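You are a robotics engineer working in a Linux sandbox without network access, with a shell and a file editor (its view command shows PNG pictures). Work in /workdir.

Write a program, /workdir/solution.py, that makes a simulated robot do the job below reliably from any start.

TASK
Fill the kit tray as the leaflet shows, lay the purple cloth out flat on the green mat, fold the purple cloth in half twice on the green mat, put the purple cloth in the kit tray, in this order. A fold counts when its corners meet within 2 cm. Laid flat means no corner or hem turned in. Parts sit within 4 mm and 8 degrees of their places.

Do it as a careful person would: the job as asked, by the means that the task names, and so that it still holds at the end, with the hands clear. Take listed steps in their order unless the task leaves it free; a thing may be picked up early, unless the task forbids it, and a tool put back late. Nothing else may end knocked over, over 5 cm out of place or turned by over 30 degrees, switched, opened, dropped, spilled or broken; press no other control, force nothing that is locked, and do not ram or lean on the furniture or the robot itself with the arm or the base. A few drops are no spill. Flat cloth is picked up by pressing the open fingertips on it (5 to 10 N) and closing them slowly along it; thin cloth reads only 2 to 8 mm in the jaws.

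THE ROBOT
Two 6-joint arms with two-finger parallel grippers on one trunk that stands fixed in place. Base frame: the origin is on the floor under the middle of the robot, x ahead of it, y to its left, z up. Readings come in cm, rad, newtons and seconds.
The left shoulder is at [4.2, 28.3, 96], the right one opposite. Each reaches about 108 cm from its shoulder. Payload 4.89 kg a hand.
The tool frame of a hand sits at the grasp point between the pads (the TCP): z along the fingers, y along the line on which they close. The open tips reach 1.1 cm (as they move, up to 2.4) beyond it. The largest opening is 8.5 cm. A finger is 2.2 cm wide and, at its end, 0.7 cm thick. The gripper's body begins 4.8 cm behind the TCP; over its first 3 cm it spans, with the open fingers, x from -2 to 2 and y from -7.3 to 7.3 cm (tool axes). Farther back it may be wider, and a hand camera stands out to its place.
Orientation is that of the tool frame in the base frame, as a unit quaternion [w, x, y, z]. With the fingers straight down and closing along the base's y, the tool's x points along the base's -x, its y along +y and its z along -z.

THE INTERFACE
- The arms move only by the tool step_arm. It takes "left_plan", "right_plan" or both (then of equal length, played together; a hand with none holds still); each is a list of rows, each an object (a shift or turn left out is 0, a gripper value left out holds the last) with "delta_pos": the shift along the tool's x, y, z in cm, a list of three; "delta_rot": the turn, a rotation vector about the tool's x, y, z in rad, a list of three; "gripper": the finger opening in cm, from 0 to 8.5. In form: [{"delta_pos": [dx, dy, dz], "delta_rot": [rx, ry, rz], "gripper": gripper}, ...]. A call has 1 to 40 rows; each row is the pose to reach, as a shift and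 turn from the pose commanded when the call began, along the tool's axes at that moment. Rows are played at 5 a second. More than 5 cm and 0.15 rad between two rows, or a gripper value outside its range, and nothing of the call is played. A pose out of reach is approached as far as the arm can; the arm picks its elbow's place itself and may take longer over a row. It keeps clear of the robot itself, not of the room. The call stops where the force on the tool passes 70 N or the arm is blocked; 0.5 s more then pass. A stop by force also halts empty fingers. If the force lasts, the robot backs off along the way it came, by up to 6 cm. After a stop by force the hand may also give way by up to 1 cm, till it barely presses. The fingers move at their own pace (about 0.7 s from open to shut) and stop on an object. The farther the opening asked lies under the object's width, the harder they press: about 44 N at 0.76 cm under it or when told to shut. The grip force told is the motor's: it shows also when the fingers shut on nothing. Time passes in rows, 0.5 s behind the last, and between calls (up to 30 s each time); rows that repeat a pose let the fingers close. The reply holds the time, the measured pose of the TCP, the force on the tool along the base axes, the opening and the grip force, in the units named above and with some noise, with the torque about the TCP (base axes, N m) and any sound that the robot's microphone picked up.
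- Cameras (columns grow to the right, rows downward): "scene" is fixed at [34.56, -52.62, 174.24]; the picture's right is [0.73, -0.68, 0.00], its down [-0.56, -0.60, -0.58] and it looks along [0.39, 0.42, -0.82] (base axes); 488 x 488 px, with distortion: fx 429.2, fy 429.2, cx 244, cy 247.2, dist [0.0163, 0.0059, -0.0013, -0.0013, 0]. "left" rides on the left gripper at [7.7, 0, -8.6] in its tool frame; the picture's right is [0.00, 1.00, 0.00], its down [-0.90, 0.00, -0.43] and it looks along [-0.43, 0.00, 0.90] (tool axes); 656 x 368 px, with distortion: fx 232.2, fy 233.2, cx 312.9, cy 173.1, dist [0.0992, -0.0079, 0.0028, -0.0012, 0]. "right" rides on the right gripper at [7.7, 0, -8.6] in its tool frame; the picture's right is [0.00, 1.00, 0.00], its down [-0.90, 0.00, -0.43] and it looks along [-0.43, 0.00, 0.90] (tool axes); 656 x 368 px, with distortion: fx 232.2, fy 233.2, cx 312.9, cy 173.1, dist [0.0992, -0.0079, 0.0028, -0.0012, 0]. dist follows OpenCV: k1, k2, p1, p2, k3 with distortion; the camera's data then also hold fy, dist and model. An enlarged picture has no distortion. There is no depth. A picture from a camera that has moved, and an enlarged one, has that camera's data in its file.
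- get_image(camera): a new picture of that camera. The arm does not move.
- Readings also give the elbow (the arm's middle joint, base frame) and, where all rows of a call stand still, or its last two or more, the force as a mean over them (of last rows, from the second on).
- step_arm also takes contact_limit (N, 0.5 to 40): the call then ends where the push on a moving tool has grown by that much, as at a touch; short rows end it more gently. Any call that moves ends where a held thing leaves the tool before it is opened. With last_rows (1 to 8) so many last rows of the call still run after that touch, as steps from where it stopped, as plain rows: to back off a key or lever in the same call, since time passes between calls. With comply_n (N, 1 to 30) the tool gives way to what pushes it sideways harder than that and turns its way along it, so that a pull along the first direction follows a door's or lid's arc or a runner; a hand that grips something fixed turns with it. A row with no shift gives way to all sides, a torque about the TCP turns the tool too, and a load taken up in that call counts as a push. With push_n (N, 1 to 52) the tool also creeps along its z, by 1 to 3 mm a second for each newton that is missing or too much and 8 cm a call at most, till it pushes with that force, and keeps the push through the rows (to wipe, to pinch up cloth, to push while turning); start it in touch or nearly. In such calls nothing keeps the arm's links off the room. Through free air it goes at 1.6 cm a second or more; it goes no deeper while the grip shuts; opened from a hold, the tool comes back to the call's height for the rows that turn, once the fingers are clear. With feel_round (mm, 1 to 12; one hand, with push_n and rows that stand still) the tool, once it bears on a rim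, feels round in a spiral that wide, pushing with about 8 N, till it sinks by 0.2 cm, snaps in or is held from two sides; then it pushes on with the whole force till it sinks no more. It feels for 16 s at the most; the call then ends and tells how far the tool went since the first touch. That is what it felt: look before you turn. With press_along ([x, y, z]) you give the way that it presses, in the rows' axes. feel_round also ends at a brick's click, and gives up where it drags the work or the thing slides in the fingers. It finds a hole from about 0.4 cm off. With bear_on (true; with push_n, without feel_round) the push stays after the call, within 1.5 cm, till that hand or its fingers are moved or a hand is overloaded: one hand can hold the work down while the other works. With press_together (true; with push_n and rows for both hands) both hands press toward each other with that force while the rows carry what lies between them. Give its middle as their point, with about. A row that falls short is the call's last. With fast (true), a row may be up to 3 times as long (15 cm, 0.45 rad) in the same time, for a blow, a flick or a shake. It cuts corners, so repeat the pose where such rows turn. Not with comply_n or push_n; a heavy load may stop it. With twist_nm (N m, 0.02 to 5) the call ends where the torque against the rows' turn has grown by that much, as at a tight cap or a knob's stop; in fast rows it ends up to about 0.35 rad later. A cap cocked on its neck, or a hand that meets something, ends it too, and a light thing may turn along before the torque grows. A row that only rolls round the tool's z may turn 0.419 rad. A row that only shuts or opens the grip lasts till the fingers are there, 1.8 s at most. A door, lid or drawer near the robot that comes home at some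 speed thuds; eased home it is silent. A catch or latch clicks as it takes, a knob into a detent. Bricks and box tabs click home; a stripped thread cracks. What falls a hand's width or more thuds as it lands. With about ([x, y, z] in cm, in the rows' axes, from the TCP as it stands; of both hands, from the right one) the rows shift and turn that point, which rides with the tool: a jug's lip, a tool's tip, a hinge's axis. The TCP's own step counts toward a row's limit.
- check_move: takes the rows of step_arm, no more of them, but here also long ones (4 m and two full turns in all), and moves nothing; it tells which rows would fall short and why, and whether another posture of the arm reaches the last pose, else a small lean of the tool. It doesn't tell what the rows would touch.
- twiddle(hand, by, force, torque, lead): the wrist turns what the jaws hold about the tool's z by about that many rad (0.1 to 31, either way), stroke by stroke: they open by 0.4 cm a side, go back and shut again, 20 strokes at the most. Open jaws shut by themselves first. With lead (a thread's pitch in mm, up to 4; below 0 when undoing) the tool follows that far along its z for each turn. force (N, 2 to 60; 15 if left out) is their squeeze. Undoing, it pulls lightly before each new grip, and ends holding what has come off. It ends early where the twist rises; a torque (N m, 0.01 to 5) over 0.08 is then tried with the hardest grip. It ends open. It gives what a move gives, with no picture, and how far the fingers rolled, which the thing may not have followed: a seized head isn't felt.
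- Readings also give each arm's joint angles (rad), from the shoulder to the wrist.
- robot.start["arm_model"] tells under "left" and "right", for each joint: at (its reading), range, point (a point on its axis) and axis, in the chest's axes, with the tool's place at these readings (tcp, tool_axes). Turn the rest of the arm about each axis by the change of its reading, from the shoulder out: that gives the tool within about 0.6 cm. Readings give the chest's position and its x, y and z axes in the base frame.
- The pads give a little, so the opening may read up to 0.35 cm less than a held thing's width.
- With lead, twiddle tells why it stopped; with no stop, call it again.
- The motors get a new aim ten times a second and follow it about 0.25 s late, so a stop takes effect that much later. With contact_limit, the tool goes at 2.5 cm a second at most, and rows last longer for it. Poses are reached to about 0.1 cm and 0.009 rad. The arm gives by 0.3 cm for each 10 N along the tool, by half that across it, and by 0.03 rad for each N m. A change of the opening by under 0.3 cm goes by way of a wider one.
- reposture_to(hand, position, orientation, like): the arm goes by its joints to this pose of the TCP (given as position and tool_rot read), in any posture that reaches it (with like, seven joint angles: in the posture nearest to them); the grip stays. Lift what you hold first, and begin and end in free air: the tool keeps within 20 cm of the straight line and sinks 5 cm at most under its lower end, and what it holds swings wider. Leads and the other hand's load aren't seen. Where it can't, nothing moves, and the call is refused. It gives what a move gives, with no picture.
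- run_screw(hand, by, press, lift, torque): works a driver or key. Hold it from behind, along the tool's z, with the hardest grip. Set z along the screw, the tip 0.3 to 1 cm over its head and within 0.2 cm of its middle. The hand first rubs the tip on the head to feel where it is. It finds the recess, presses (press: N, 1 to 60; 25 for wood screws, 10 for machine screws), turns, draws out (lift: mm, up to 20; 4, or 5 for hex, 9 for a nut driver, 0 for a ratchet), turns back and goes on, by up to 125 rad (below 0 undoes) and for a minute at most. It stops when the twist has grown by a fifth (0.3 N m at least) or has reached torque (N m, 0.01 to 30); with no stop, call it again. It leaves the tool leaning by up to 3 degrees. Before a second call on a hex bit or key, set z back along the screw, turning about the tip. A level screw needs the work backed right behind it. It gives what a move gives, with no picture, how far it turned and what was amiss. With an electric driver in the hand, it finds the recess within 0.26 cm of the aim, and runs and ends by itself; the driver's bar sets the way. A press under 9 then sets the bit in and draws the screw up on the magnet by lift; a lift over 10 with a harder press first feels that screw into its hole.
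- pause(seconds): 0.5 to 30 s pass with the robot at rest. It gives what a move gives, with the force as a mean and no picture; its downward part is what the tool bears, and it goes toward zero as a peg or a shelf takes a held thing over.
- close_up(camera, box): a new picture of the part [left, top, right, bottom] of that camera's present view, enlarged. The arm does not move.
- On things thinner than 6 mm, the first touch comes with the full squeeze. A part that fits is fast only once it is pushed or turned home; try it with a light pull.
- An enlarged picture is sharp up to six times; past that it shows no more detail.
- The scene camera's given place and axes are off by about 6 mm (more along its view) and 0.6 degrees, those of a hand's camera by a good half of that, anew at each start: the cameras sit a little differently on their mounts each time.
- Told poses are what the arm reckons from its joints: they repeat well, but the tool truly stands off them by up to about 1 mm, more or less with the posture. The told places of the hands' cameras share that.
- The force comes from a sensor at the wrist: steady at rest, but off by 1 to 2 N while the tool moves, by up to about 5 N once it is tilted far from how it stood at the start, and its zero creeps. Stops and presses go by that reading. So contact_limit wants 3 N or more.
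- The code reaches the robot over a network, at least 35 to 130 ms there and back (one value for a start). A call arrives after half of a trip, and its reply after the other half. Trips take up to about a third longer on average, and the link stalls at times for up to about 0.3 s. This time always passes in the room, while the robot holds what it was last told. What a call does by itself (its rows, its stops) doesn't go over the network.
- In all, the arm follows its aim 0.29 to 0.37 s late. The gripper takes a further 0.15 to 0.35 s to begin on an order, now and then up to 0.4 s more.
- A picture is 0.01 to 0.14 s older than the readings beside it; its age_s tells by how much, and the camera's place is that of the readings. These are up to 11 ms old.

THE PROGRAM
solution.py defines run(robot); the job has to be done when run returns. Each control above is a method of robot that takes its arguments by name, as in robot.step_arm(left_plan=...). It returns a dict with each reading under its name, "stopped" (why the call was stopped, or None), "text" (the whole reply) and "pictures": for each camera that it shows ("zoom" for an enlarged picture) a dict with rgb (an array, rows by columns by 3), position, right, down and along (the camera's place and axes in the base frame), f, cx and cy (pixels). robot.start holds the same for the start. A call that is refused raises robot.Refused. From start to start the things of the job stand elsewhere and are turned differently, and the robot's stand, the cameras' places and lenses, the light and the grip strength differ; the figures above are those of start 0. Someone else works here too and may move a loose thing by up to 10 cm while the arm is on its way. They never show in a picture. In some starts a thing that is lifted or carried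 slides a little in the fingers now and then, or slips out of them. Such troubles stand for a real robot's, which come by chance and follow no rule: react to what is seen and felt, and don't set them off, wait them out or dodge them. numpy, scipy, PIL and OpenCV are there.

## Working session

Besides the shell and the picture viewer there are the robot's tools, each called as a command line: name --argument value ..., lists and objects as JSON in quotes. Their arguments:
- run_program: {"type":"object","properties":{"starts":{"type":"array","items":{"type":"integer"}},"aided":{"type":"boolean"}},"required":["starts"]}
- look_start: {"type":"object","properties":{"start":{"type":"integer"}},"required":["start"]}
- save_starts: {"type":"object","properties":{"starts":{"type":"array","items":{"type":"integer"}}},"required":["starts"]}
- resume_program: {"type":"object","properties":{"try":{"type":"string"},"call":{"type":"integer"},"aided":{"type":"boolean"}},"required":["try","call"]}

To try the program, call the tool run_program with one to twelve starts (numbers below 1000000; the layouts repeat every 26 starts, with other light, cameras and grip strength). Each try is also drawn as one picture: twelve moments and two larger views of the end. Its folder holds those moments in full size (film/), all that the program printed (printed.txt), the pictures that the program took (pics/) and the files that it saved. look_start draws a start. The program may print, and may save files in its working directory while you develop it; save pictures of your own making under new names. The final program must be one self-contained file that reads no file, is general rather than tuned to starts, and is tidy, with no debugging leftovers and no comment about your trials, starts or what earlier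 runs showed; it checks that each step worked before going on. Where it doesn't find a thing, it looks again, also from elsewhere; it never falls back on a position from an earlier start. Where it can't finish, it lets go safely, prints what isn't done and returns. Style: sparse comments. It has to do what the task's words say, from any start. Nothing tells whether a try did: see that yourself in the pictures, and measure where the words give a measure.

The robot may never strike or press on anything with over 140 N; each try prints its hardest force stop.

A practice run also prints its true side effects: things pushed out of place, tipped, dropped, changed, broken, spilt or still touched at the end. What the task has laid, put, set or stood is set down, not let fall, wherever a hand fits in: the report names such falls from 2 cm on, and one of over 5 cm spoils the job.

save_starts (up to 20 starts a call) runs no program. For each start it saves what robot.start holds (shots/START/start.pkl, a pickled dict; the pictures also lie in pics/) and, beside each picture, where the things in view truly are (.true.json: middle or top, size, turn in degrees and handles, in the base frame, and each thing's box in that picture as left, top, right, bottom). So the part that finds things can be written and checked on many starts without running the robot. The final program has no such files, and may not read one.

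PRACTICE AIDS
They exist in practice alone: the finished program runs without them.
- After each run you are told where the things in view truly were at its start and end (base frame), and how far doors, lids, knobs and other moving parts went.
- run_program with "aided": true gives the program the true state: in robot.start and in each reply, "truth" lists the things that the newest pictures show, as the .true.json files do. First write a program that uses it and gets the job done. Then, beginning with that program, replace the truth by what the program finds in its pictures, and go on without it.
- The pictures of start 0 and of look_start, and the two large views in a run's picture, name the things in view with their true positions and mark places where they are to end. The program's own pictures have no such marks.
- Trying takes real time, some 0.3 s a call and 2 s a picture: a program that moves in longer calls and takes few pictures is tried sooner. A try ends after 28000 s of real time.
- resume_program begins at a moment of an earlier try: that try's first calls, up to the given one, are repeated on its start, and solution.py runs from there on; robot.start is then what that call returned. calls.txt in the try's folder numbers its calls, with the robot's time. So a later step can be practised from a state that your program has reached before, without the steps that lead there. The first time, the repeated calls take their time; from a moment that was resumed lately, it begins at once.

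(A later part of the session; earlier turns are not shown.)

```bash
cd /workdir && cat src/cloth_act.py
```

```text
SIDE, SLIDE_INSET = 29.5, 6.0
ONE_FOLD, TWO_FOLDS = 0.145, 0.27


def tip_goal(tip, rot, grip=None):
    return tip - tip_offset(rot), rot, grip


def bell(excess, width):
    return np.exp(-(max(excess, 0) / width) ** 2)


def side_middle(outline, angle):
    """The middle of the side that faces a heading."""
    corners = outline.quad()[0]
    middles = (corners + np.roll(corners, 1, 0)) / 2
    return middles[np.argmax((middles - corners.mean(0)) @ heading(angle)[:2])]


class ClothHands:
    """Looking at the cloth, pinching it up, carrying it and letting it go."""

    def __init__(self, kit):
        self.kit, self.body, self.mat, self.level, self.edge = kit, kit.body, kit.mat.foot[:2], kit.level + MAT_SIZE[2], kit.edge
        self.where = self.mat + [0, 25]
        self.random = np.random.default_rng(0)

    def tip(self, hand):
        return self.body.p(hand) + tip_offset(self.body.r(hand))

    def yaw(self, hand):
        return pose_angles(self.body.r(hand))[0]

    def carried(self, hand, tip, yaw):
        reach = self.body.reach[hand]
        rot = reach.leaning(tip, yaw, ahead=TIP, spare=1.0)
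        return tip_goal(tip, down_pose(yaw, 0.95, reach.bearing(tip)) if rot is None else rot)

    def clearance(self, goals):
        return gap(*[self.body.reach[hand].spheres(*goals[hand][:2]) for hand in HANDS])

    def withdraw(self):
        body = self.body
        low = [hand for hand in HANDS if self.tip(hand)[2] < self.level + 13]
        if low:
            body.move({hand: [self.carried(hand, at(self.tip(hand) - 4 * body.r(hand)[:, 2], self.level + 14), self.yaw(hand))[:1] + (None, None)] for hand in low}, speed=24)
        body.go("right", REST["right"], down_pose(), speed=24)

    def look(self, name="look"):
        body = self.body
        self.withdraw()
        outline = None
        for y in (None, None, -5, 45, 20):
            spot = np.array([self.mat[0] - 12, np.clip(self.where[1] if outline or y is None else y, -5, 45), self.level + 42])
            while not body.reach["left"].allows(spot, down_pose()):
                spot[0] -= 1
            body.go("left", spot, down_pose(), 8.5, speed=24)
            outline = cloth_outline(body.picture("left"), self.level + 0.1)
            if outline is not None:
                self.where = outline.centre
                if abs(np.clip(self.where[1], -5, 45) - spot[1]) < 12:
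                    break
        if outline is None:
            raise Stuck("the purple cloth was not found")
        return self.look_closely("left", outline, name)

    def look_closely(self, hand, outline, name):
        body = self.body
        camera = body.close_up(hand, np.column_stack([outline.points, np.full(len(outline.points), self.level)]), 14)
        outline = cloth_outline(camera, self.level + 0.1) or outline
        t = self.truth = truth(body, 'purple cloth')  #DBG
        self.picture = camera, outline, np.array([self.mat[0] - 2, outline.centre[1]])  #DBG
        q, off = outline.quad()  #DBG
        say(body, name, t['own_corners'], t['lies_open'], t['top_z'], 'area', round(outline.area), 'off', round(off, 2), 'sides', np.round(np.linalg.norm(q - np.roll(q, 1, 0), axis=1), 2).tolist(), 'flaws', np.round(outline.flaws(), 2).tolist(), hands=[])  #DBG
        return outline

    def note(self, name, marks=()):  #DBG
        save(name, draw_outline(*self.picture, marks=marks, own=self.truth['own_corners'], half=25))  #DBG

    def pinch_poses(self, hand, point, ridge, offs=(0, 15, -15, 30, -30, 45, -45, 60, -60), splays=(0.0,)):
        """(cost, orientation) of the ways to pinch up a ridge that runs along a heading."""
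        reach, tip, found = self.body.reach[hand], at(point, self.level), []
        for off in np.radians(offs):
            for yaw in (wrap(ridge + off), wrap(ridge + off + np.pi)):
                if abs(yaw) > 2.3:
                    continue
                ahead = yaw if np.cos(yaw - reach.bearing(tip)) > 0 else yaw + np.pi
                for splay in splays:
                    rot = reach.leaning(tip + 5 * UP, yaw, ahead + np.pi * (splay < 0), least=abs(splay), most=0.8, ahead=TIP, spare=1.0)
                    if rot is not None and reach.allows(tip - tip_offset(rot), rot) and self.kit.room(placed(hand_shape(4.5), tip - tip_offset(rot), rot)) > 0.3:
                        found.append((abs(off) + 1.5 * np.arccos(-rot[2, 2]), rot))
        return found

    def press(self, hands, force):
        body = self.body
        for hand in hands:
            free = body.force(hand)
            for _ in range(4):
                body.step(**{hand + "_plan": [{}] * 3}, push_n=force)
                if (free - body.force(hand)) @ body.r(hand)[:, 2] > 0.55 * force:
                    break

    def come_down(self, grips, opening, height=0.6):
        """Bring the fingertips over their points; False if the way is barred."""
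        goals = {hand: [tip_goal(at(point, self.level + z), rot, opening) for z in (10, 4)] for hand, (point, rot) in grips.items()}
        for hand in grips:
            if np.linalg.norm(self.tip(hand)[:2] - grips[hand][0]) < 4 and self.tip(hand)[2] < self.level + 10:
                goals[hand][0] = goals[hand][1]
        return not (self.body.move(goals, speed=24)
                    or self.body.move({hand: [tip_goal(at(point, self.level + height), rot)] for hand, (point, rot) in grips.items()}, speed=12))

    def pinch(self, grips, opening=4.0, drift=np.zeros(3)):
        """Pinch the cloth up at (point, orientation) for each hand; False if the way down is barred."""
        body = self.body
        if not self.come_down(grips, opening):
            say(body, 'barred')  #DBG
            return False
        self.press(grips, 6)
        plans = {hand + "_plan": [{"gripper": opening * max(1 - i / 12, 0), "delta_pos": (body.r(hand).T @ drift * min(i / 12, 1) + [0.03 * (i % 2) * (i < 12), 0, 0]).tolist()}
                                  for i in range(1, 16)] for hand in grips}
        if body.step(**plans, push_n=6):
            body.step(**{hand + "_plan": [{"gripper": 0.0}] for hand in grips})
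        body.move({hand: [(body.p(hand) + 2 * UP, None, 0.0)] for hand in grips}, speed=6)
        say(body, 'pinched', [np.round(np.degrees([pose_angles(r)[0], np.arccos(-r[2, 2])])).tolist() for _, r in grips.values()], hands=grips)  #DBG
        return True

    def holding(self, hands=HANDS):
        return [hand for hand in hands if 0.03 < self.body.opening(hand) < 2.0]

    def pinch_firmly(self, grips, inwards, least=None):
        """Pinch, and where a hand holds less than its least thickness try again a little farther in."""
        thin = list(grips)
        for deeper in (0, 0.7, 1.5):
            if not self.pinch({hand: (grips[hand][0] + deeper * inwards[hand], grips[hand][1]) for hand in thin}):
                return []
            thin = [hand for hand in thin if not (least or {}).get(hand, ONE_FOLD) < self.body.opening(hand) < 2.0]
            if not thin:
                break
        return self.holding(grips)

    def carry(self, goals, **options):
        stopped = self.body.move(goals, **options)
        if stopped:  #DBG
            say(self.body, 'carry')  #DBG
        if len(self.holding(goals)) < len(goals) or (stopped and "contact_limit" not in options):
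            raise Slipped

    def let_go(self, hands, opening=4.5):
        body = self.body
        if hands:
            body.step(**{hand + "_plan": [{"gripper": opening}] for hand in hands})
            body.move({hand: [(body.p(hand) - 5 * body.r(hand)[:, 2], None, None)] for hand in hands}, speed=12)

    def draw_out(self, hand):
        """Hang the cloth from one hand and draw it out along the table."""
        side, x, lane = OUTWARD[hand], self.mat[0] - 3, self.mat[1] - (0 if hand == "left" else -6)
        yaw = np.clip(self.yaw(hand), -1.0, 1.0)
        start = self.tip(hand)
        path = [self.carried(hand, at(start, max(start[2], self.level + (20 if start[1] > self.mat[1] - 22 else 40))), self.yaw(hand))]
        path += [self.carried(hand, np.array([x, lane + side * y, self.level + z]), yaw) for y, z in ((-14, 44), (-15, 40), (-5, 32), (12, 12), (27, 1.5))]
        self.carry({hand: path}, speed=20)
        self.let_go([hand])
        self.where = np.array([x, lane + side * 10])

    def set_down(self):
        """After a mishap, put whatever still hangs from the hands back on the table."""
        body, held = self.body, self.holding()
        say(body, 'set down', held)  #DBG
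        if len(held) == 2:
            middle = (self.tip("left") + self.tip("right")) / 2
            body.move({hand: [(body.p(hand) + at(self.mat - [5, 0], z) - middle, None, None) for z in (max(middle[2], self.level + 5), self.level + 3)] for hand in held}, speed=15)
            return self.let_go(held)
        for hand in set(HANDS) - set(held):
            body.move({hand: [(body.p(hand) + 6 * UP, None, 4.5), (REST[hand], down_pose(), None)]}, speed=24)
        for hand in held:
            try:
                self.draw_out(hand)
            except Slipped:
                body.go(hand, *self.carried(hand, at(self.mat - [5, 0], self.level + 3), 0.0))
                self.let_go([hand])


class Spreader(ClothHands):
    """Opens the cloth out: whatever trails when it is drawn over the table is one of its corners."""

    def __init__(self, kit):
        super().__init__(kit)
        self.trail, self.released, self.failed = None, [], []
        self.best, self.stale, self.slides, self.rubs = 0.0, 0, 0, []

    def corner_chance(self, tip, outline):
        shape = bell(tip.angle - 1.70, 0.3) * bell(tip.close - 2.0, 0.4) * bell(1.4 - tip.angle, 0.4)
        if self.trail is None:
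            return 0.6 * shape
        depths = outline.points @ self.trail
        trailing = np.clip((-tip.inward @ self.trail - 0.4) / 0.25, 0, 1) * np.clip(((tip.point @ self.trail - depths.min()) / np.ptp(depths) - 0.4) / 0.2, 0, 1)
        return 0.55 * shape + 0.45 * trailing

    def doubt(self, point):
        return 0.6 * sum(np.linalg.norm(point - failed) < 4 for failed in self.failed)

    def usable_tips(self, outline):
        tips = [tip for tip in outline.tips if tip.point[0] > self.edge + 1.0 and (tip.point + 2.8 * tip.inward)[0] > self.edge + 2.5]
        for tip in tips:
            tip.chance, tip.grip = self.corner_chance(tip, outline), tip.point + 2.8 * tip.inward
        return tips

    def pairs(self, outline):
        """(worth, first, second) for the places, in counter-clockwise order, that may share a hem."""
        tips, found = self.usable_tips(outline), []
        couples = [(first, second) for first in tips for second in tips if first is not second]
        for tip in tips:
            for way in (1, -1):
                end = outline.straight_run(tip, way) if tip.chance > 0.4 else None
                if end is not None and end.point[0] > self.edge + 3:
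                    end.chance, end.grip = 0.0, end.point + 2.0 * end.inward
                    couples.append((tip, end)[::way])
        for first, second in couples:
            length, off = np.linalg.norm(second.point - first.point), outline.between(first, second)
            if length < 12 or off.max() > 4:
                continue
            straight, share = bell(np.abs(off).max() - 0.5, 1.2), min(length / SIDE, 1.0)
            worth = first.chance * second.chance * (1.7 * (1 - straight) + 3.0 * straight * bell(abs(length - SIDE + 0.2) - 1.2, 1.5))
            worth += max(first.chance, second.chance) * (0.4 + 0.9 * straight * share) + 0.4 * share
            worth -= 0.25 * max(length - SIDE - 2, 0) + 0.12 * off.max() + self.doubt(first.grip) + self.doubt(second.grip)
            if len(self.released) == 2 and all(min(np.linalg.norm(tip.grip - point) for point in self.released) < 7 for tip in (first, second)):
                worth -= 1.2
            found.append((worth + self.random.normal(0, 0.05), first, second))
        return sorted(found, key=lambda pair: -pair[0])

    def plan_pair(self, first, second):
        """The cheapest way to take two places with the two hands, or None."""
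        best = None
        for tips, way in (((second, first), 1), ((first, second), -1)):
            swing = wrap(np.pi / 2 - angle_of(tips[0].grip - tips[1].grip))
            if abs(swing) > 1.9:
                continue
            options = []
            for hand, tip in zip(HANDS, tips):
                poses = self.pinch_poses(hand, tip.grip, angle_of(tip.inward), splays=(0.0, 0.4, -0.4, 0.7))
                poses = [(cost + 0.5 * max(abs(pose_angles(rot)[0] + swing) - 0.8, 0), rot) for cost, rot in poses]
                options.append(sorted(poses, key=lambda pose: pose[0])[:14])
            half = np.linalg.norm(tips[0].grip - tips[1].grip) / 2
            for cost, rots in sorted(((a[0] + b[0], (a[1], b[1])) for a in options[0] for b in options[1]), key=lambda both: both[0]):
                grips = {hand: (tip.grip, rot) for hand, tip, rot in zip(HANDS, tips, rots)}
                yaws = np.clip([pose_angles(rot)[0] + swing for rot in rots], -2.0, 2.0)
                hanging = {hand: goals[0] for hand, goals in self.pair_path([(at(self.mat - [10, 0], self.level + 30), np.pi / 2, half, yaws)]).items()}
                if self.clearance({hand: tip_goal(at(point, self.level), rot) for hand, (point, rot) in grips.items()}) > 1.5 and self.clearance(hanging) > 0.5:
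                    cost += 0.4 * abs(swing) + 0.3 * (way < 0)
                    if best is None or cost < best.cost:
                        square = [wrap(-OUTWARD[hand] * np.pi * (2 + way) / 4 - angle_of(tip.inward) - swing) for hand, tip in zip(HANDS, tips)]
                        best = SimpleNamespace(cost=cost, grips=grips, way=way, yaws=yaws, square_yaws=np.clip(yaws + np.clip(square, -1.2, 1.2), -2.0, 2.0),
                                               inwards={hand: tip.inward for hand, tip in zip(HANDS, tips)})
                    break
        return best

    def pair_path(self, stations):
        """Both hands' goals for stations of (middle, heading to the left hand, half span, yaws)."""
        return {hand: [self.carried(hand, middle + OUTWARD[hand] * half * heading(angle), yaws[k]) for middle, angle, half, yaws in stations] for k, hand in enumerate(HANDS)}

    def pair_now(self):
        left, right = self.tip("left"), self.tip("right")
        return (left + right) / 2, np.pi / 2 + wrap(angle_of(left - right) - np.pi / 2), np.linalg.norm(left - right) / 2, np.array([self.yaw(hand) for hand in HANDS])

    def shake_out(self, outline):
        choices = []
        for tip in self.usable_tips(outline):
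            worth = 3 * tip.chance + np.linalg.norm(tip.point - outline.centre) / 10 - 2 * self.doubt(tip.grip) + self.random.normal(0, 0.1)
            for hand in HANDS:
                choices += [(0.4 * cost + 0.2 * abs(pose_angles(rot)[0]) + 0.5 * (hand == "right") - worth, hand, tip, rot)
                            for cost, rot in self.pinch_poses(hand, tip.grip, angle_of(tip.inward))]
        for point in [] if choices else 0.6 * outline.points[::20] + 0.4 * outline.centre:
            tip = SimpleNamespace(grip=point, inward=unit(outline.centre - point))
            if point[0] > self.edge + 2 and outline.inside(point) > 0:
                choices += [(cost + 2 * self.doubt(point) - 0.2 * outline.inside(point), hand, tip, rot) for hand in HANDS for cost, rot in self.pinch_poses(hand, point, 0.0, (0, 45, 90, -45))]
        if not choices:
            raise Stuck("the purple cloth is out of reach")
        _, hand, tip, rot = min(choices, key=lambda choice: choice[0])
        self.note('one', [tip.grip])  #DBG
        if hand == "right":
            self.body.go("left", REST["left"], down_pose(), speed=24)
        if not self.pinch_firmly({hand: (tip.grip, rot)}, {hand: tip.inward}):
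            self.failed.append(tip.grip)
            return self.let_go([hand])
        self.draw_out(hand)
        self.trail, self.released, self.failed = np.array([0.0, -OUTWARD[hand]]), [], []

    def spread(self, plan):
        """Lift the cloth by two places, draw it taut between them and pull it over the table."""
        body = self.body
        held = self.pinch_firmly(plan.grips, plan.inwards)
        if len(held) < 2:
            self.failed += [point for hand, (point, _) in plan.grips.items() if hand not in held]
            return self.let_go(HANDS)
        middle, angle, half, yaws = self.pair_now()
        half -= 0.3
        low, hang = middle + 5 * UP, at(self.mat - [10, 0], self.level + 32)
        goals = self.pair_path([(low + t * (hang - low), angle + t * (np.pi / 2 - angle), half, yaws + t * (plan.yaws - yaws)) for t in (0.33, 0.67, 1.0)])
        self.carry({hand: [(body.p(hand) + 5 * UP, None, None)] + goals[hand] for hand in HANDS}, speed=18)
        self.carry({hand: [(body.p(hand) + OUTWARD[hand] * (20 - half) * heading(np.pi / 2), None, None)] for hand in HANDS}, speed=2.5, contact_limit=4)
        half = self.pair_now()[2] - 0.4
        whole = 22.5 < 2 * half < 27
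        yaws = plan.square_yaws if whole else plan.yaws
        say(body, 'taut', round(half * 2, 1), truth(body, 'purple cloth')['own_corners'], hands=[])  #DBG

        def draw(path):
            self.carry(self.pair_path([(np.array([x, self.mat[1], self.level + z]), np.pi / 2, half, yaws) for x, z in path]), speed=15)

        edge = self.edge
        if plan.way > 0:
            end = edge + 17 if whole else next((x for x in np.arange(edge + 34, edge + 17, -1) if self.both_reach(x, half, yaws)), edge + 17)
            draw([(edge - 4.5, 31), (edge - 4.5, 20), (edge + 4.5, 9), (edge + 12.5, 4), (end, 3)])
        else:
            far = next((x for x in np.arange(edge + 34, edge + 22, -1) if self.both_reach(x, half, yaws, 30, 0.95)), edge + 22)
            if whole:
                draw([(far, 31), (far - 1, 28), (far - 7, 24.5), (edge + 5, 3)])
            else:
                draw([(far - 6, 40), (far, 36), (far - 3, 29), (far - 9, 24.5), (far - 19, 15), (edge - 5, 4), (edge, 7), (edge + 8, 3)])
        say(body, 'laid', plan.way, whole)  #DBG
        self.trail, self.released, self.failed = np.array([-plan.way, 0.0]), [self.tip(hand)[:2] for hand in HANDS], []
        self.let_go(HANDS, 5.0)
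        self.where = self.mat

    def both_reach(self, x, half, yaws, height=3, most=0.65):
        return all(self.body.reach[hand].leaning(np.array([x, self.mat[1] + OUTWARD[hand] * half, self.level + height]), yaw, most=most, ahead=TIP, spare=1.0) is not None
                   for hand, yaw in zip(HANDS, yaws))

    def slide(self, start, ahead, end, new_ahead, opening=8.0, wipe=0.0):
        """Pull the cloth along under one hand's pressed tips, turning a heading into another; then wipe on just above it."""
        body, options = self.body, []
        for hand in HANDS:
            for turned in (0, np.pi):
                yaws, reach = wrap(ahead + turned) + np.array([0, wrap(new_ahead - ahead)]), body.reach[hand]
                back = np.pi * (np.cos(yaws[1] - reach.bearing(end)) < 0)
                for lean in np.arange(0, 0.9, 0.03):
                    rots = [down_pose(yaw, lean, yaw + back) for yaw in yaws]
                    if all(reach.allows(at(point, self.level + z) - tip_offset(rot), rot, 1.0) for point, rot in zip((start, end + wipe * heading(new_ahead)[:2]), rots) for z in (0, 4)):
                        options.append((lean + 0.1 * abs(yaws[1]) + 0.05 * (hand == "right"), hand, rots))
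                        break
        if not options:
            return
        _, hand, rots = min(options, key=lambda option: option[0])
        if hand == "right":
            body.go("left", REST["left"], down_pose(), speed=24)
        if self.come_down({hand: (start, rots[0])}, opening, 0.3):
            self.press([hand], 8)
            body.go(hand, body.p(hand) + at(end - start, 0) + tip_offset(rots[0]) - tip_offset(rots[1]), rots[1], speed=5, push_n=8)
            say(body, 'slid', np.round(end - start), round(np.degrees(np.arccos(-rots[0][2, 2]))), hands=[hand])  #DBG
            if wipe:
                body.move({hand: [(body.p(hand) + 0.3 * UP + step * heading(new_ahead), None, None) for step in (0, 0, wipe)]}, speed=5)
            body.go(hand, body.p(hand) - 4 * body.r(hand)[:, 2], speed=10)
        self.released = [point + end - start for point in self.released]
        self.where = self.mat

    def centre_on_mat(self, first, second):
        """Slide the cloth by the hem between two corners, given counter-clockwise, to its place on the mat."""
        outward = angle_of(second - first) - np.pi / 2
        square, start = outward - wrap(outward, np.pi / 2), (first + second) / 2 - SLIDE_INSET * heading(outward)[:2]
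        self.note('slide', [start])  #DBG
        self.slide(start, outward, self.mat - [1.0, 0] + (SIDE / 2 - SLIDE_INSET) * heading(square)[:2], square)

    def pull_in(self, outline):
        """If the cloth hangs over the table's edge and its far side is no use, slide it on."""
        if outline.points[:, 0].min() > self.edge + 0.7:
            return False
        corners = [outline.points[np.argmax(outline.points @ [1, side])] for side in (-1, 1)]
        width, depth = np.linalg.norm(corners[0] - corners[1]), np.mean(corners, 0)[0] - self.edge
        square = abs(width - SIDE) < 1.5 and outline.area > 0.93 * width * min(depth, SIDE) and outline.quad()[1] < 2.5
        if width < 16 or depth > 31 or not (square or self.trail is None or self.trail[0] < 0):
            return False
        self.centre_on_mat(*corners)
        return True

    def on_mat(self, outline):
        return np.abs(outline.points - self.mat).max() < 17.6

    def recentre(self, outline):
        corners = outline.quad()[0]
        k = np.argmax([(corners[k - 1] + corners[k]) @ (self.mat - outline.centre) for k in range(4)])
        self.centre_on_mat(corners[k - 1], corners[k])

    def untidy_corners(self, outline):
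        """(flaw, quarter of the mat, corner) of the corners that look amiss and have not been wiped yet, the worst first."""
        found = [(flaw, tuple(corner > outline.centre), corner) for flaw, corner in zip(outline.flaws(), outline.quad()[0]) if flaw > 0.55]
        return sorted((corner for corner in found if corner[1] not in self.rubs), key=lambda corner: -corner[0])

    def is_flat(self, outline):
        return outline.area > 0.965 * SIDE ** 2 and np.abs(outline.sides() - SIDE).max() < 1.0 and outline.flaws().max() < 1.0

    def smooth_out(self, outline):
        """Draw a nearly flat cloth so that what is turned in trails and unrolls; False if that is no use."""
        corners, off = outline.quad()
        lengths = outline.sides()
        if outline.area < 0.78 * SIDE ** 2 or off > 3 or lengths.min() < 22 or lengths.max() > SIDE + 2:
            return False
        short = [SIDE - lengths[np.argsort(np.abs(corners - np.roll(corners, 1, 0))[:, axis])[2:]].min() for axis in (0, 1)]
        untidy = self.untidy_corners(outline)
        if self.rubs[-1:] in (["near"], ["left"]):
            self.rubs.append("back")
            self.recentre(outline)
        elif not self.is_flat(outline) and self.rubs.count("near") < 1 + (short[0] > 1.2):
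            self.rubs.append("near")
            way = angle_of(side_middle(outline, np.pi) - side_middle(outline, 0))
            start = side_middle(outline, np.pi) - 7 * heading(way)[:2]
            self.slide(start, way, np.array([self.edge + 2.5, self.mat[1]]), np.pi)
        elif short[1] > 1.2 and "left" not in self.rubs:
            self.rubs.append("left")
            start = side_middle(outline, np.pi / 2) - [0, 4]
            self.slide(start, np.pi / 2, start + [0, 11], np.pi / 2)
        elif untidy and outline.area > 0.93 * SIDE ** 2:
            _, quarter, corner = untidy[0]
            self.rubs.append(quarter)
            way = angle_of(corner - outline.centre)
            start = corner - (4.0 + max(-outline.inside(corner), 0)) * heading(way)[:2]
            self.slide(start, way, start + (1.0 if self.is_flat(outline) else 2.5) * heading(way)[:2], way, 1.0, np.linalg.norm(corner - start))
        else:
            return False
        log('   rub', ["'corner'" if isinstance(r, tuple) else r for r in self.rubs], np.round(short, 1), np.round(outline.flaws(), 1))  #DBG
        return True

    def open_further(self, outline):
        """One step toward a flat cloth."""
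        if self.slides < 2 and self.pull_in(outline):
            self.slides += 1
            self.rubs += ["back"] * len(self.rubs[-1:])
            return
        self.slides = 0
        if self.smooth_out(outline):
            return
        self.best, self.stale, self.rubs = max(self.best, outline.area), 0 if outline.area > self.best + 25 else self.stale + 1, []
        choice = None
        if self.stale < 4 and (self.trail is not None or outline.area > 0.6 * SIDE ** 2):
            for worth, first, second in self.pairs(outline)[:6]:
                plan = self.plan_pair(first, second) if choice is None or worth > choice[0] else None
                log('   pair', round(worth, 2), np.round([first.chance, second.chance], 2), np.round(first.point), np.round(second.point), plan and round(plan.cost, 2))  #DBG
                if plan is not None and worth - 0.25 * plan.cost > (0.2 if choice is None else choice[0]):
                    choice = worth - 0.25 * plan.cost, plan
        if choice is None:
            self.best, self.stale = 0.0, 0
            self.shake_out(outline)
        else:
            self.note('two' + '-+'[choice[1].way > 0], [point for point, _ in choice[1].grips.values()])  #DBG
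            self.spread(choice[1])
```

```bash
cd /workdir && cat src/cloth_see.py src/t_stow.py src/t_resume.py
```

```text
def purple_mask(rgb):
    r, g, b = np.moveaxis(smooth(rgb) + 4, -1, 0)
    mask = cv2.morphologyEx(((b > 1.19 * g) & (r > g) & (b - g > 8)).astype(np.uint8), cv2.MORPH_OPEN, np.ones((3, 3), np.uint8))
    return cv2.morphologyEx(mask, cv2.MORPH_CLOSE, np.ones((3, 3), np.uint8))


class Outline:
    """The cloth's outline on the table, counter-clockwise, with its salient points."""

    def __init__(self, points):
        if cv2.contourArea(points.astype(np.float32), oriented=True) < 0:
            points = points[::-1]
        run = np.concatenate([[0], np.cumsum(np.linalg.norm(np.diff(points, axis=0, append=points[:1]), axis=1))])
        even = np.arange(0, run[-1], 0.1)
        self.points = np.column_stack([np.interp(even, run[:-1], points[:, k], period=run[-1]) for k in (0, 1)])
        contour = self.points.astype(np.float32)
        moments = cv2.moments(contour)
        self.area = moments["m00"]
        self.centre = np.array([moments["m10"], moments["m01"]]) / self.area
        self.tips = self.find_tips()

    def find_tips(self):
        def sides(span):
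            back, ahead = np.roll(self.points, span, 0) - self.points, np.roll(self.points, -span, 0) - self.points
            return np.arctan2(ahead[:, 1], ahead[:, 0]), np.arctan2(back[:, 1], back[:, 0])

        def opening(span):
            ahead, back = sides(span)
            return (back - ahead) % (2 * np.pi)

        wide, close = opening(40), opening(12)
        sharp = 0.6 * wide + 0.4 * close
        tips = []
        for i in np.flatnonzero((sharp == minimum_filter1d(sharp, 71, mode="wrap")) & (sharp < 2.65)):
            tips.append(SimpleNamespace(index=i, point=self.points[i], angle=wide[i], close=close[i], inward=heading(sides(40)[0][i] + wide[i] / 2)[:2]))
        return tips

    def between(self, first, second):
        """How far the outline from one tip to the next lies outside their chord, point by point."""
        part = np.roll(self.points, -first.index, 0)[:(second.index - first.index) % len(self.points)]
        along = unit(second.point - first.point)
        return (part - first.point) @ np.array([along[1], -along[0]])

    def straight_run(self, tip, way):
        """A place shortly before the end of the straight side that leaves a tip, or None if it is short."""
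        order = (tip.index + way * np.arange(min(320, len(self.points) // 2))) % len(self.points)
        part, count = self.points[order], 30
        for count in range(30, len(part), 5):
            along = unit(part[count] - part[10])
            if np.abs((part[10:count] - part[10]) @ np.array([along[1], -along[0]])).max() > 0.8:
                break
        if count < 160:
            return None
        along = way * unit(part[count - 25] - part[count - 60])
        return SimpleNamespace(index=order[count - 35], point=part[count - 35], inward=np.array([-along[1], along[0]]))

    def inside(self, point):
        return cv2.pointPolygonTest(self.points.astype(np.float32), (float(point[0]), float(point[1])), True)

    def quad(self):
        """Corners of the four straight sides that fit best, and the outline's largest step off them."""
        corners = cv2.boxPoints(cv2.minAreaRect(self.points.astype(np.float32))).astype(float)
        if cv2.contourArea(corners.astype(np.float32), oriented=True) < 0:
            corners = corners[::-1]
        for _ in range(3):
            along = np.array([unit(v) for v in np.roll(corners, -1, 0) - corners])
            off = np.abs(np.einsum("nkj,kj->nk", self.points[:, None] - corners, along[:, ::-1] * [1, -1]))
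            lines = []
            for k in range(4):
                near = self.points[off.argmin(1) == k]
                if len(near) < 20:
                    return corners, np.inf
                lines.append(cv2.fitLine(near.astype(np.float32), cv2.DIST_HUBER, 0.2, 0.01, 0.01).ravel().astype(float))
            for k in range(4):
                a, b = lines[k - 1], lines[k]
                steps = np.linalg.lstsq(np.column_stack([a[:2], -b[:2]]), b[2:] - a[2:], rcond=None)[0]
                corners[k] = a[2:] + steps[0] * a[:2]
        return corners, off.min(1).max()

    def sides(self):
        corners = self.quad()[0]
        return np.linalg.norm(corners - np.roll(corners, 1, 0), axis=1)

    def flaws(self):
        """For each corner of the quad, how far the outline near it strays from the straight sides."""
        corners = self.quad()[0]
        across = np.array([unit(v) for v in np.roll(corners, -1, 0) - corners])[:, ::-1] * [1, -1]
        off = np.abs(np.einsum("nkj,kj->nk", self.points[:, None] - corners, across)).min(1)
        apart = np.linalg.norm(self.points[:, None] - corners, axis=-1)
        return np.array([max(off[apart.argmin(1) == k].max(initial=0), 0.7 * apart[:, k].min()) for k in range(4)])


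def cloth_outline(camera, level):
    mask = purple_mask(camera.rgb)
    contours = cv2.findContours(mask, cv2.RETR_EXTERNAL, cv2.CHAIN_APPROX_NONE)[0]
    if not contours:
        return None
    pixels = max(contours, key=cv2.contourArea)[:, 0].astype(float)
    if len(pixels) < 60:
        return None
    outline = Outline(camera.on_level(gaussian_filter1d(pixels, 1.2, axis=0, mode="wrap"), level)[:, :2])
    outline.whole = bool(np.all(pixels > 1) and np.all(pixels < np.array(mask.shape[::-1]) - 2))
    return outline if outline.area > 30 else None

def spread_of(t):
    c = np.array(t['own_corners'])
    return round(float(np.linalg.norm(c[:, None, :2] - c[:, :2], axis=-1).max()), 1)

def cycle(w, outline, inset=1.2, side=1.5, opening=4.0, drift=2.0, height=18, tilt=0.0):
    body = w.body
    spine, inward = side_middle(outline, 0), unit(side_middle(outline, np.pi) - side_middle(outline, 0))
    yaw = angle_of(-inward) + np.pi / 2
    point = spine + inset * inward - side * heading(yaw)[:2]
    body.go("left", REST["left"], down_pose(), speed=24)
    w.pinch({"right": (point, w.ridge_pose("right", point, yaw))}, opening, drift * at(inward, 0))
    w.carry({"right": [w.carried("right", at(point, w.level + height), yaw)]}, speed=12)
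    save('hang', zoom_at(body, 'scene', w.tip('right') - 8 * UP, 14).rgb)
    t = truth(body, 'purple cloth')
    say(body, 'hanging', spread_of(t), t['own_corners'], hands=['right'])
    lane = np.clip(0, w.mat[1] - 8, w.mat[1] + 8) - side
    w.carry({"right": [w.carried("right", np.array([w.edge + x, lane, w.level + z]), np.pi / 2) for x, z in ((-2.5, 18), (-2.5, 10), (4, 6), (11, 3), (18, 1.2))]}, speed=10)
    w.let_go(["right"], 3.0)

def run(robot):
    w, folds = restore(robot)
    outline = w.look()
    for v in VARIANTS:
        before = spread_of(w.truth)
        cycle(w, outline, **v)
        outline = w.look()
        w.note('after')
        print(v, before, '->', spread_of(w.truth), round(w.truth['top_z'] - 74.2, 1))
        if spread_of(w.truth) > 3:
            break
VARIANTS = [{}, {}, {'side': 0.0}, {'side': 0.0}]

LIMIT = 250
def restore(robot):
    import pickle, glob
    prepare(robot)
    b = Body(robot)
    now = b.state['time_s']
    d, folds = min(((abs(float(l.split()[1]) - now), d, f) for d, n, f in POINTS for l in open(f'/workdir/runs/{d}/calls.txt') if l.split()[0] == str(n)))[1:]
    log('resumed', d, now)
    b.gains, b.fixes, foot, axes, edge, places, home = pickle.load(open(f'/workdir/runs/{d}/state.pkl', 'rb'))
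    pickle.dump((b.gains, b.fixes, foot, axes, edge, places, home), open('state.pkl', 'wb'))
    import shutil, os
    if os.path.exists(f'/workdir/runs/{d}/survey.pkl'):
        shutil.copy(f'/workdir/runs/{d}/survey.pkl', 'survey.pkl')
    kit = Kit(b, Place(foot, axes), edge)
    kit.places = {n: Place(*p) for n, p in places.items()}
    kit.home, kit.packed = Place(*home), ['block', *PARTS]
    w = Folder(kit)
    w.where = w.mat
    return w, folds

def run(robot):
    w, folds = restore(robot)
    try:
        w.finish(folds)
        print('done')
    except Stuck as e:
        print('stuck', e)
POINTS = eval(open('/workdir/tmp/points.txt').read())
```

```bash
cd /workdir && sed -n 1,260p src/kit.py
```

```text
PART_GRIP, BLOCK_GRIP, WALL_GRIP = 5.6, 4.4, 4.0
HOVER = {"tray": 30.0}


def hand_shape(width):
    """Rows of x, y, z and radius, in the tool's frame, that cover the hand at an opening; the pads come first."""
    half, tip = width / 2, np.sqrt(5.7 ** 2 - (width / 2 - 0.5) ** 2) - 3.3
    finger = [(x, half + 0.35, tip - z, 0.45) for x in (-0.7, 0.7) for z in (0.4, 1.6, 2.8)]
    finger += [(0, half + 1.3, tip - 4.4, 1.4), (0, half / 2 + 3.4, -4.5, 1.6), (0, 4.3 + width / 10, -7, 2.2), (0, 1.5, -7, 2.2)]
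    return np.array([(x, side * y, z, radius) for x, y, z, radius in finger for side in (1, -1)] + [(7.9, 0, -9.5, 2.2), (0, 0, -11, 4.0), (0, 0, -15, 5.5)])


def thing_shape(name):
    size = SIZES[name]
    if name in PARTS:
        return np.array([[0, 0, z, size[0] / 2] for z in np.linspace(1.5, size[2] - 1, 4)])
    corners = box_corners(size)[:4]
    return np.array([[*point[:2], 2.0, 0.0] for k in range(4) for point in np.linspace(corners[k - 1], corners[k], 16)])


def placed(shape, position, rot):
    return np.column_stack([position + shape[:, :3] @ rot.T, shape[:, 3]])


def moved_with(position, rot, start, end):
    """A pose after it has gone along with a thing from one place to another."""
    change = end.axes @ start.axes.T
    return end.foot + change @ (position - start.foot), change @ rot


def distances(name, place, points):
    size, local = SIZES[name], place.local(points)
    if name in PARTS:
        beside = np.linalg.norm(local[:, :2], axis=1) - size[0] / 2
    else:
        beside = np.linalg.norm(np.maximum(np.abs(local[:, :2]) - size[:2] / 2, 0), axis=1)
    if name == "tray":
        beside = np.maximum(beside, 10.5 - np.abs(local[:, :2] - [0, COMPARTMENT]).max(1))
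    return np.hypot(np.maximum(beside, 0), np.maximum(np.abs(local[:, 2] - size[2] / 2) - size[2] / 2, 0))


class Kit:
    """The right hand's work on the tray, the foam block and the parts."""

    def __init__(self, body, mat, edge):
        self.body, self.reach, self.mat, self.level, self.edge = body, body.reach["right"], mat, mat.foot[2], edge
        self.area = [edge, mat.foot[1] - 85], [edge + 55, mat.foot[1] + 25]
        self.places, self.packed, self.fallen, self.home, self.in_hand = {}, [], set(), None, None

    def pose(self):
        return self.body.p("right"), self.body.r("right")

    def go(self, position=None, rot=None, grip=None, **options):
        return self.body.go("right", position, rot, grip, **options)

    def open(self, width):
        self.body.step(right_plan=[{"gripper": float(width)}])

    def reaches(self, position, rot):
        return abs(pose_angles(rot)[0]) < 2.7 and all(self.reach.allows(position + z * UP, rot) for z in (0, 8))

    def room(self, spheres, besides=()):
        """The least distance from spheres to the things whose places are known."""
        return min([(distances(name, place, spheres[:, :3]) - spheres[:, 3]).min() for name, place in self.places.items() if name not in besides] + [np.inf])

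    def hand_room(self, position, rot, width, besides):
        spheres = placed(hand_shape(width), position, rot)
        return min(self.room(spheres, besides), (spheres[12:, 2] - spheres[12:, 3]).min() - self.level)

    def rise(self):
        position = self.pose()[0]
        if position[2] < self.level + 17:
            self.go(at(position, self.level + 18))

    def hover(self, point, height):
        yaw = self.reach.bearing(point)
        position = at(point[:2] - 3 * heading(yaw)[:2], self.level + height)
        while self.reach.leaning(position, yaw, most=0.5) is None:
            position = position - 2 * heading(yaw)
        self.rise()
        self.go(position, self.reach.leaning(position, yaw), 8.5, speed=24)

    def loose(self):
        return [name for name in ("block", *PARTS) if name not in self.packed]

    def note(self, name, place):
        """Note a thing's place; what is packed goes along with the tray."""
        if name == "tray" and self.packed:
            place = resting(Place(place.foot, self.places[name].yaw + wrap(place.yaw - self.places[name].yaw, np.pi)), self.mat)
            for packed in self.packed:
                self.places[packed] = Place(*moved_with(self.places[packed].foot, self.places[packed].axes, self.places["tray"], place))
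        self.places[name] = place

    def scan(self, names):
        """Take a picture; gives it, and the rough places that it shows for the things."""
        camera, seen = self.body.picture("right"), {}
        for name in names:
            places = spot(camera, name, self.level, *self.area, self.places.get("tray"), name in self.fallen)
            if places:
                seen[name] = places
                log('   scan', versus(self.body, name, places[0]))  #DBG
                if name not in self.places or (name != "tray" and np.linalg.norm(places[0].foot - self.places[name].foot) > 2):
                    self.places[name] = places[0]
        return camera, seen

    def search(self, names, first=0):
        """Look over the table from one lookout after another until the things have been seen."""
        seen = {}
        for x, y in np.roll([(8, -36), (25, -54), (9, -62), (23, -20)], -first, 0):
            self.hover(np.array([self.edge + x, self.mat.foot[1] + y]), 44)
            seen.update(self.scan(names)[1])
            if len(seen) == len(names):
                break
        return seen

    def locate(self, name, others=()):
        """A thing's exact place, from a picture above it; if it is no longer there it is searched for."""
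        rough = self.places.get(name)
        for attempt in range(6):
            rough = rough or self.search([name], attempt).get(name, [None])[0]
            if rough is not None:
                self.hover(rough(SIZES[name][2] / 2 * UP), HOVER.get(name, 20.0))
                camera, seen = self.scan(dict.fromkeys([name, *others]))
                if name in seen and all(np.linalg.norm(place.foot - rough.foot) > 6 for place in seen[name]):
                    rough = seen[name][0]
                    continue
                place = max((measure(camera, name, place, self.mat) for place in seen.get(name, [rough])), key=lambda place: place.support)
                say(self.body, 'locate', versus(self.body, name, place), hands=[])  #DBG
                if place.support > 0.55:
                    self.note(name, place)
                    return self.places[name]
            rough = None
            self.fallen.add(name)
        raise Stuck(f"the {TITLES[name]} was not found")

    def target(self, name):
        """Where the leaflet has a thing, by the places of the tray and of the block in it."""
        if name == "block":
            return Place(self.places["tray"]([0, SLOT, FLOOR]), self.places["tray"].axes)
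        return Place(self.places["block"]([PARTS[name].hole, 0, BLOCK_SIZE[2] - HOLE_DEPTH]), self.places["block"].axes)

    def grip_poses(self, name, place):
        """(cost, lean, position, orientation) of the ways to take a thing that the arm reaches."""
        bearing = self.reach.bearing(place.foot)
        if not place.upright:
            for half in (0, np.pi):
                for lean in np.arange(-0.9, 0.5, 0.15):
                    rot = down_pose(wrap(angle_of(place.axes[:, 2]) + half), lean)
                    position = at(place([0, 0, 3.2]), place.foot[2] - PARTS[name].radius + 0.4) - tip_offset(rot)
                    if self.reaches(position, rot):
                        yield 0.5 * abs(lean), lean, position, rot
            return
        if name == "block":
            ways = [(place([offset, 0, BLOCK_GRIP]), wrap(place.yaw + half), 0.15 * abs(offset)) for offset in np.arange(-8, 8.1, 2) for half in (0, np.pi)]
        else:
            ways = [(place([0, 0, PART_GRIP]), bearing + off, 0.0) for off in np.arange(-2.1, 2.11, 0.15)]
        for position, yaw, cost in ways:
            for lean in np.arange(0, 0.8, 0.04):
                rot = place.axes @ turn(-place.yaw * UP) @ down_pose(yaw, lean, yaw + np.pi * (np.cos(yaw - bearing) < 0))
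                if self.reaches(position, rot):
                    yield cost + 4 * lean + 0.25 * abs(wrap(yaw - bearing)), lean, position, rot
                    break

    def grips(self, name, place):
        """The ways to take a thing at a place for which the hand has room, the best first."""
        found = []
        for cost, lean, position, rot in self.grip_poses(name, place):
            view = self.room(np.column_stack([np.linspace(place.foot + 2 * UP, position + rot @ [7.7, 0, -16], 9)[1:5], np.zeros(4)]), [name])
            for spare in (1.0, 0.6):
                width = SIZES[name][1] + 2 * spare
                room = self.hand_room(position, rot, width, [name])
                if room > 0.1:
                    found.append(SimpleNamespace(cost=cost + 2 * max(1.5 - room, 0) + 0.4 * max(1.5 - view, 0) - spare, position=position, rot=rot, width=width, lean=lean))
                    break
        return sorted(found, key=lambda grip: grip.cost)

    def direct_grip(self, name, place):
        """The best upright grip with which a thing can go straight to its place in the tray, or None."""
        for grip in self.grips(name, place) if place.upright else ():
            if grip.lean == 0 and (name in PARTS or self.reaches(*moved_with(grip.position, grip.rot, place, self.target(name)))):
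                return grip
        return None

    def free_spots(self, name, place, margin):
        """Points of the bare table within easy reach, the nearest to a thing first."""
        points = [np.array([x, y, self.level]) for x in np.arange(self.edge + 6, self.edge + 38, 3.0) for y in self.mat.foot[1] - np.arange(22, 72, 3.0)]
        points = [point for point in points if self.reach.allows(point + 14 * UP, down_pose(), 2.0) and self.room(np.array([[*(point + UP), 0]]), [name]) > margin]
        tray = self.places["tray"]
        return sorted((point for point in points if (np.abs(tray.local(point))[:2] > TRAY_SIZE[:2] / 2).any()), key=lambda point: np.linalg.norm(point - place.foot))

    def stages(self, name, place, point):
        """The places at a point of the table that bring a thing a step nearer to being packed, the best first."""
        if name == "block":
            return [Place(point, place.yaw + yaw) for yaw in (0, 0.6, -0.6, 1.2, -1.2)]
        if place.upright:
            return [Place(point, place.axes)]
        stood = turn(np.pi / 2 * unit(np.cross(place.axes[:, 2], UP))) @ place.axes
        return [Place(point, turn((self.reach.bearing(point) + off - angle_of(place.axes[:, 2])) * UP) @ stood) for off in (0, 0.6, -0.6)]

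    def staging(self, name, place):
        """A grip for a thing that cannot go straight to the tray, and a free place from which it can."""
        grips = self.grips(name, place)
        for margin in (7.0, 4.5, 2.5) if grips else ():
            for point in self.free_spots(name, place, margin + 1.5)[:40]:
                for stage in self.stages(name, place, point):
                    shape = placed(thing_shape(name), stage.foot, stage.axes)
                    if shape[:, 0].min() < self.edge + 3 or self.room(shape, [name]) < margin:
                        continue
                    for grip in grips:
                        end = moved_with(grip.position, grip.rot, place, stage)
                        if end[1][2, 2] < -0.55 and self.reaches(*end) and self.hand_room(*end, grip.width, [name]) > 1:
                            if self.direct_grip(name, stage):
                                return grip, stage
                            break
        if not place.upright:
            for point in self.free_spots(name, place, 11)[:60]:
                for side in (1.2, -1.2):
                    stage = place.changed(point + PARTS[name].radius * UP - place.foot, (self.reach.bearing(point) + side - angle_of(place.axes[:, 2])) * UP)
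                    for grip in grips:
                        end = moved_with(grip.position, grip.rot, place, stage)
                        if self.reaches(*end) and self.hand_room(*end, grip.width, [name]) > 1 and any(later.lean < -0.8 and later.rot[:, 2] @ stage.axes[:, 2] < 0 for later in self.grips(name, stage)):
                            return grip, stage
        raise Stuck(f"no way was found to take the {TITLES[name]}")

    def look_closely(self, name, place, spans, up_to=np.inf):
        camera = self.body.close_up("right", place(box_corners(SIZES[name] + 2)))
        place = fit_block([camera], place, spans=spans) if name == "block" else fit_part(camera, place, name, up_to, spans)
        say(self.body, 'close look', versus(self.body, name, place), hands=[])  #DBG
        return place

    def pick(self, name, grip):
        """Take a thing, looking again on the way down; False if it has moved or is not in the fingers."""
        planned = self.places[name]
        say(self.body, 'grip', np.round(np.degrees([pose_angles(grip.rot)[0], grip.lean])), round(grip.cost, 2), grip.width, hands=[])  #DBG
        self.go(at(grip.position, self.level + 19), grip.rot, grip.width, speed=24)
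        self.go(at(grip.position, self.level + 14))
        place = self.look_closely(name, planned, (0.6, 0.3, 0.12))
        if place.support < 0.45:
            return False
        position, rot = moved_with(grip.position, grip.rot, planned, place)
        self.go(at(position, self.level + 13.5), rot)
        if self.go(position, speed=12, contact_limit=4):
            say(self.body, 'barred', hands=['right'])  #DBG
            return False
        last = self.look_closely(name, place, (0.4, 0.15), 3.0 if place.upright else np.inf)
        if last.support < 0.35 or np.linalg.norm(last.foot - place.foot) > 0.6:
            return False
        self.open(0)
        say(self.body, 'gripped', hands=['right'])  #DBG
        if not self.holds(name):
            self.open(grip.width)
            return False
        self.places[name], (position, rot) = place, self.pose()
        centred = rot.T @ (place.foot - position) * [1, 0, 1]
        self.in_hand = centred, rot.T @ place.axes
        return True

    def holds(self, name):
```

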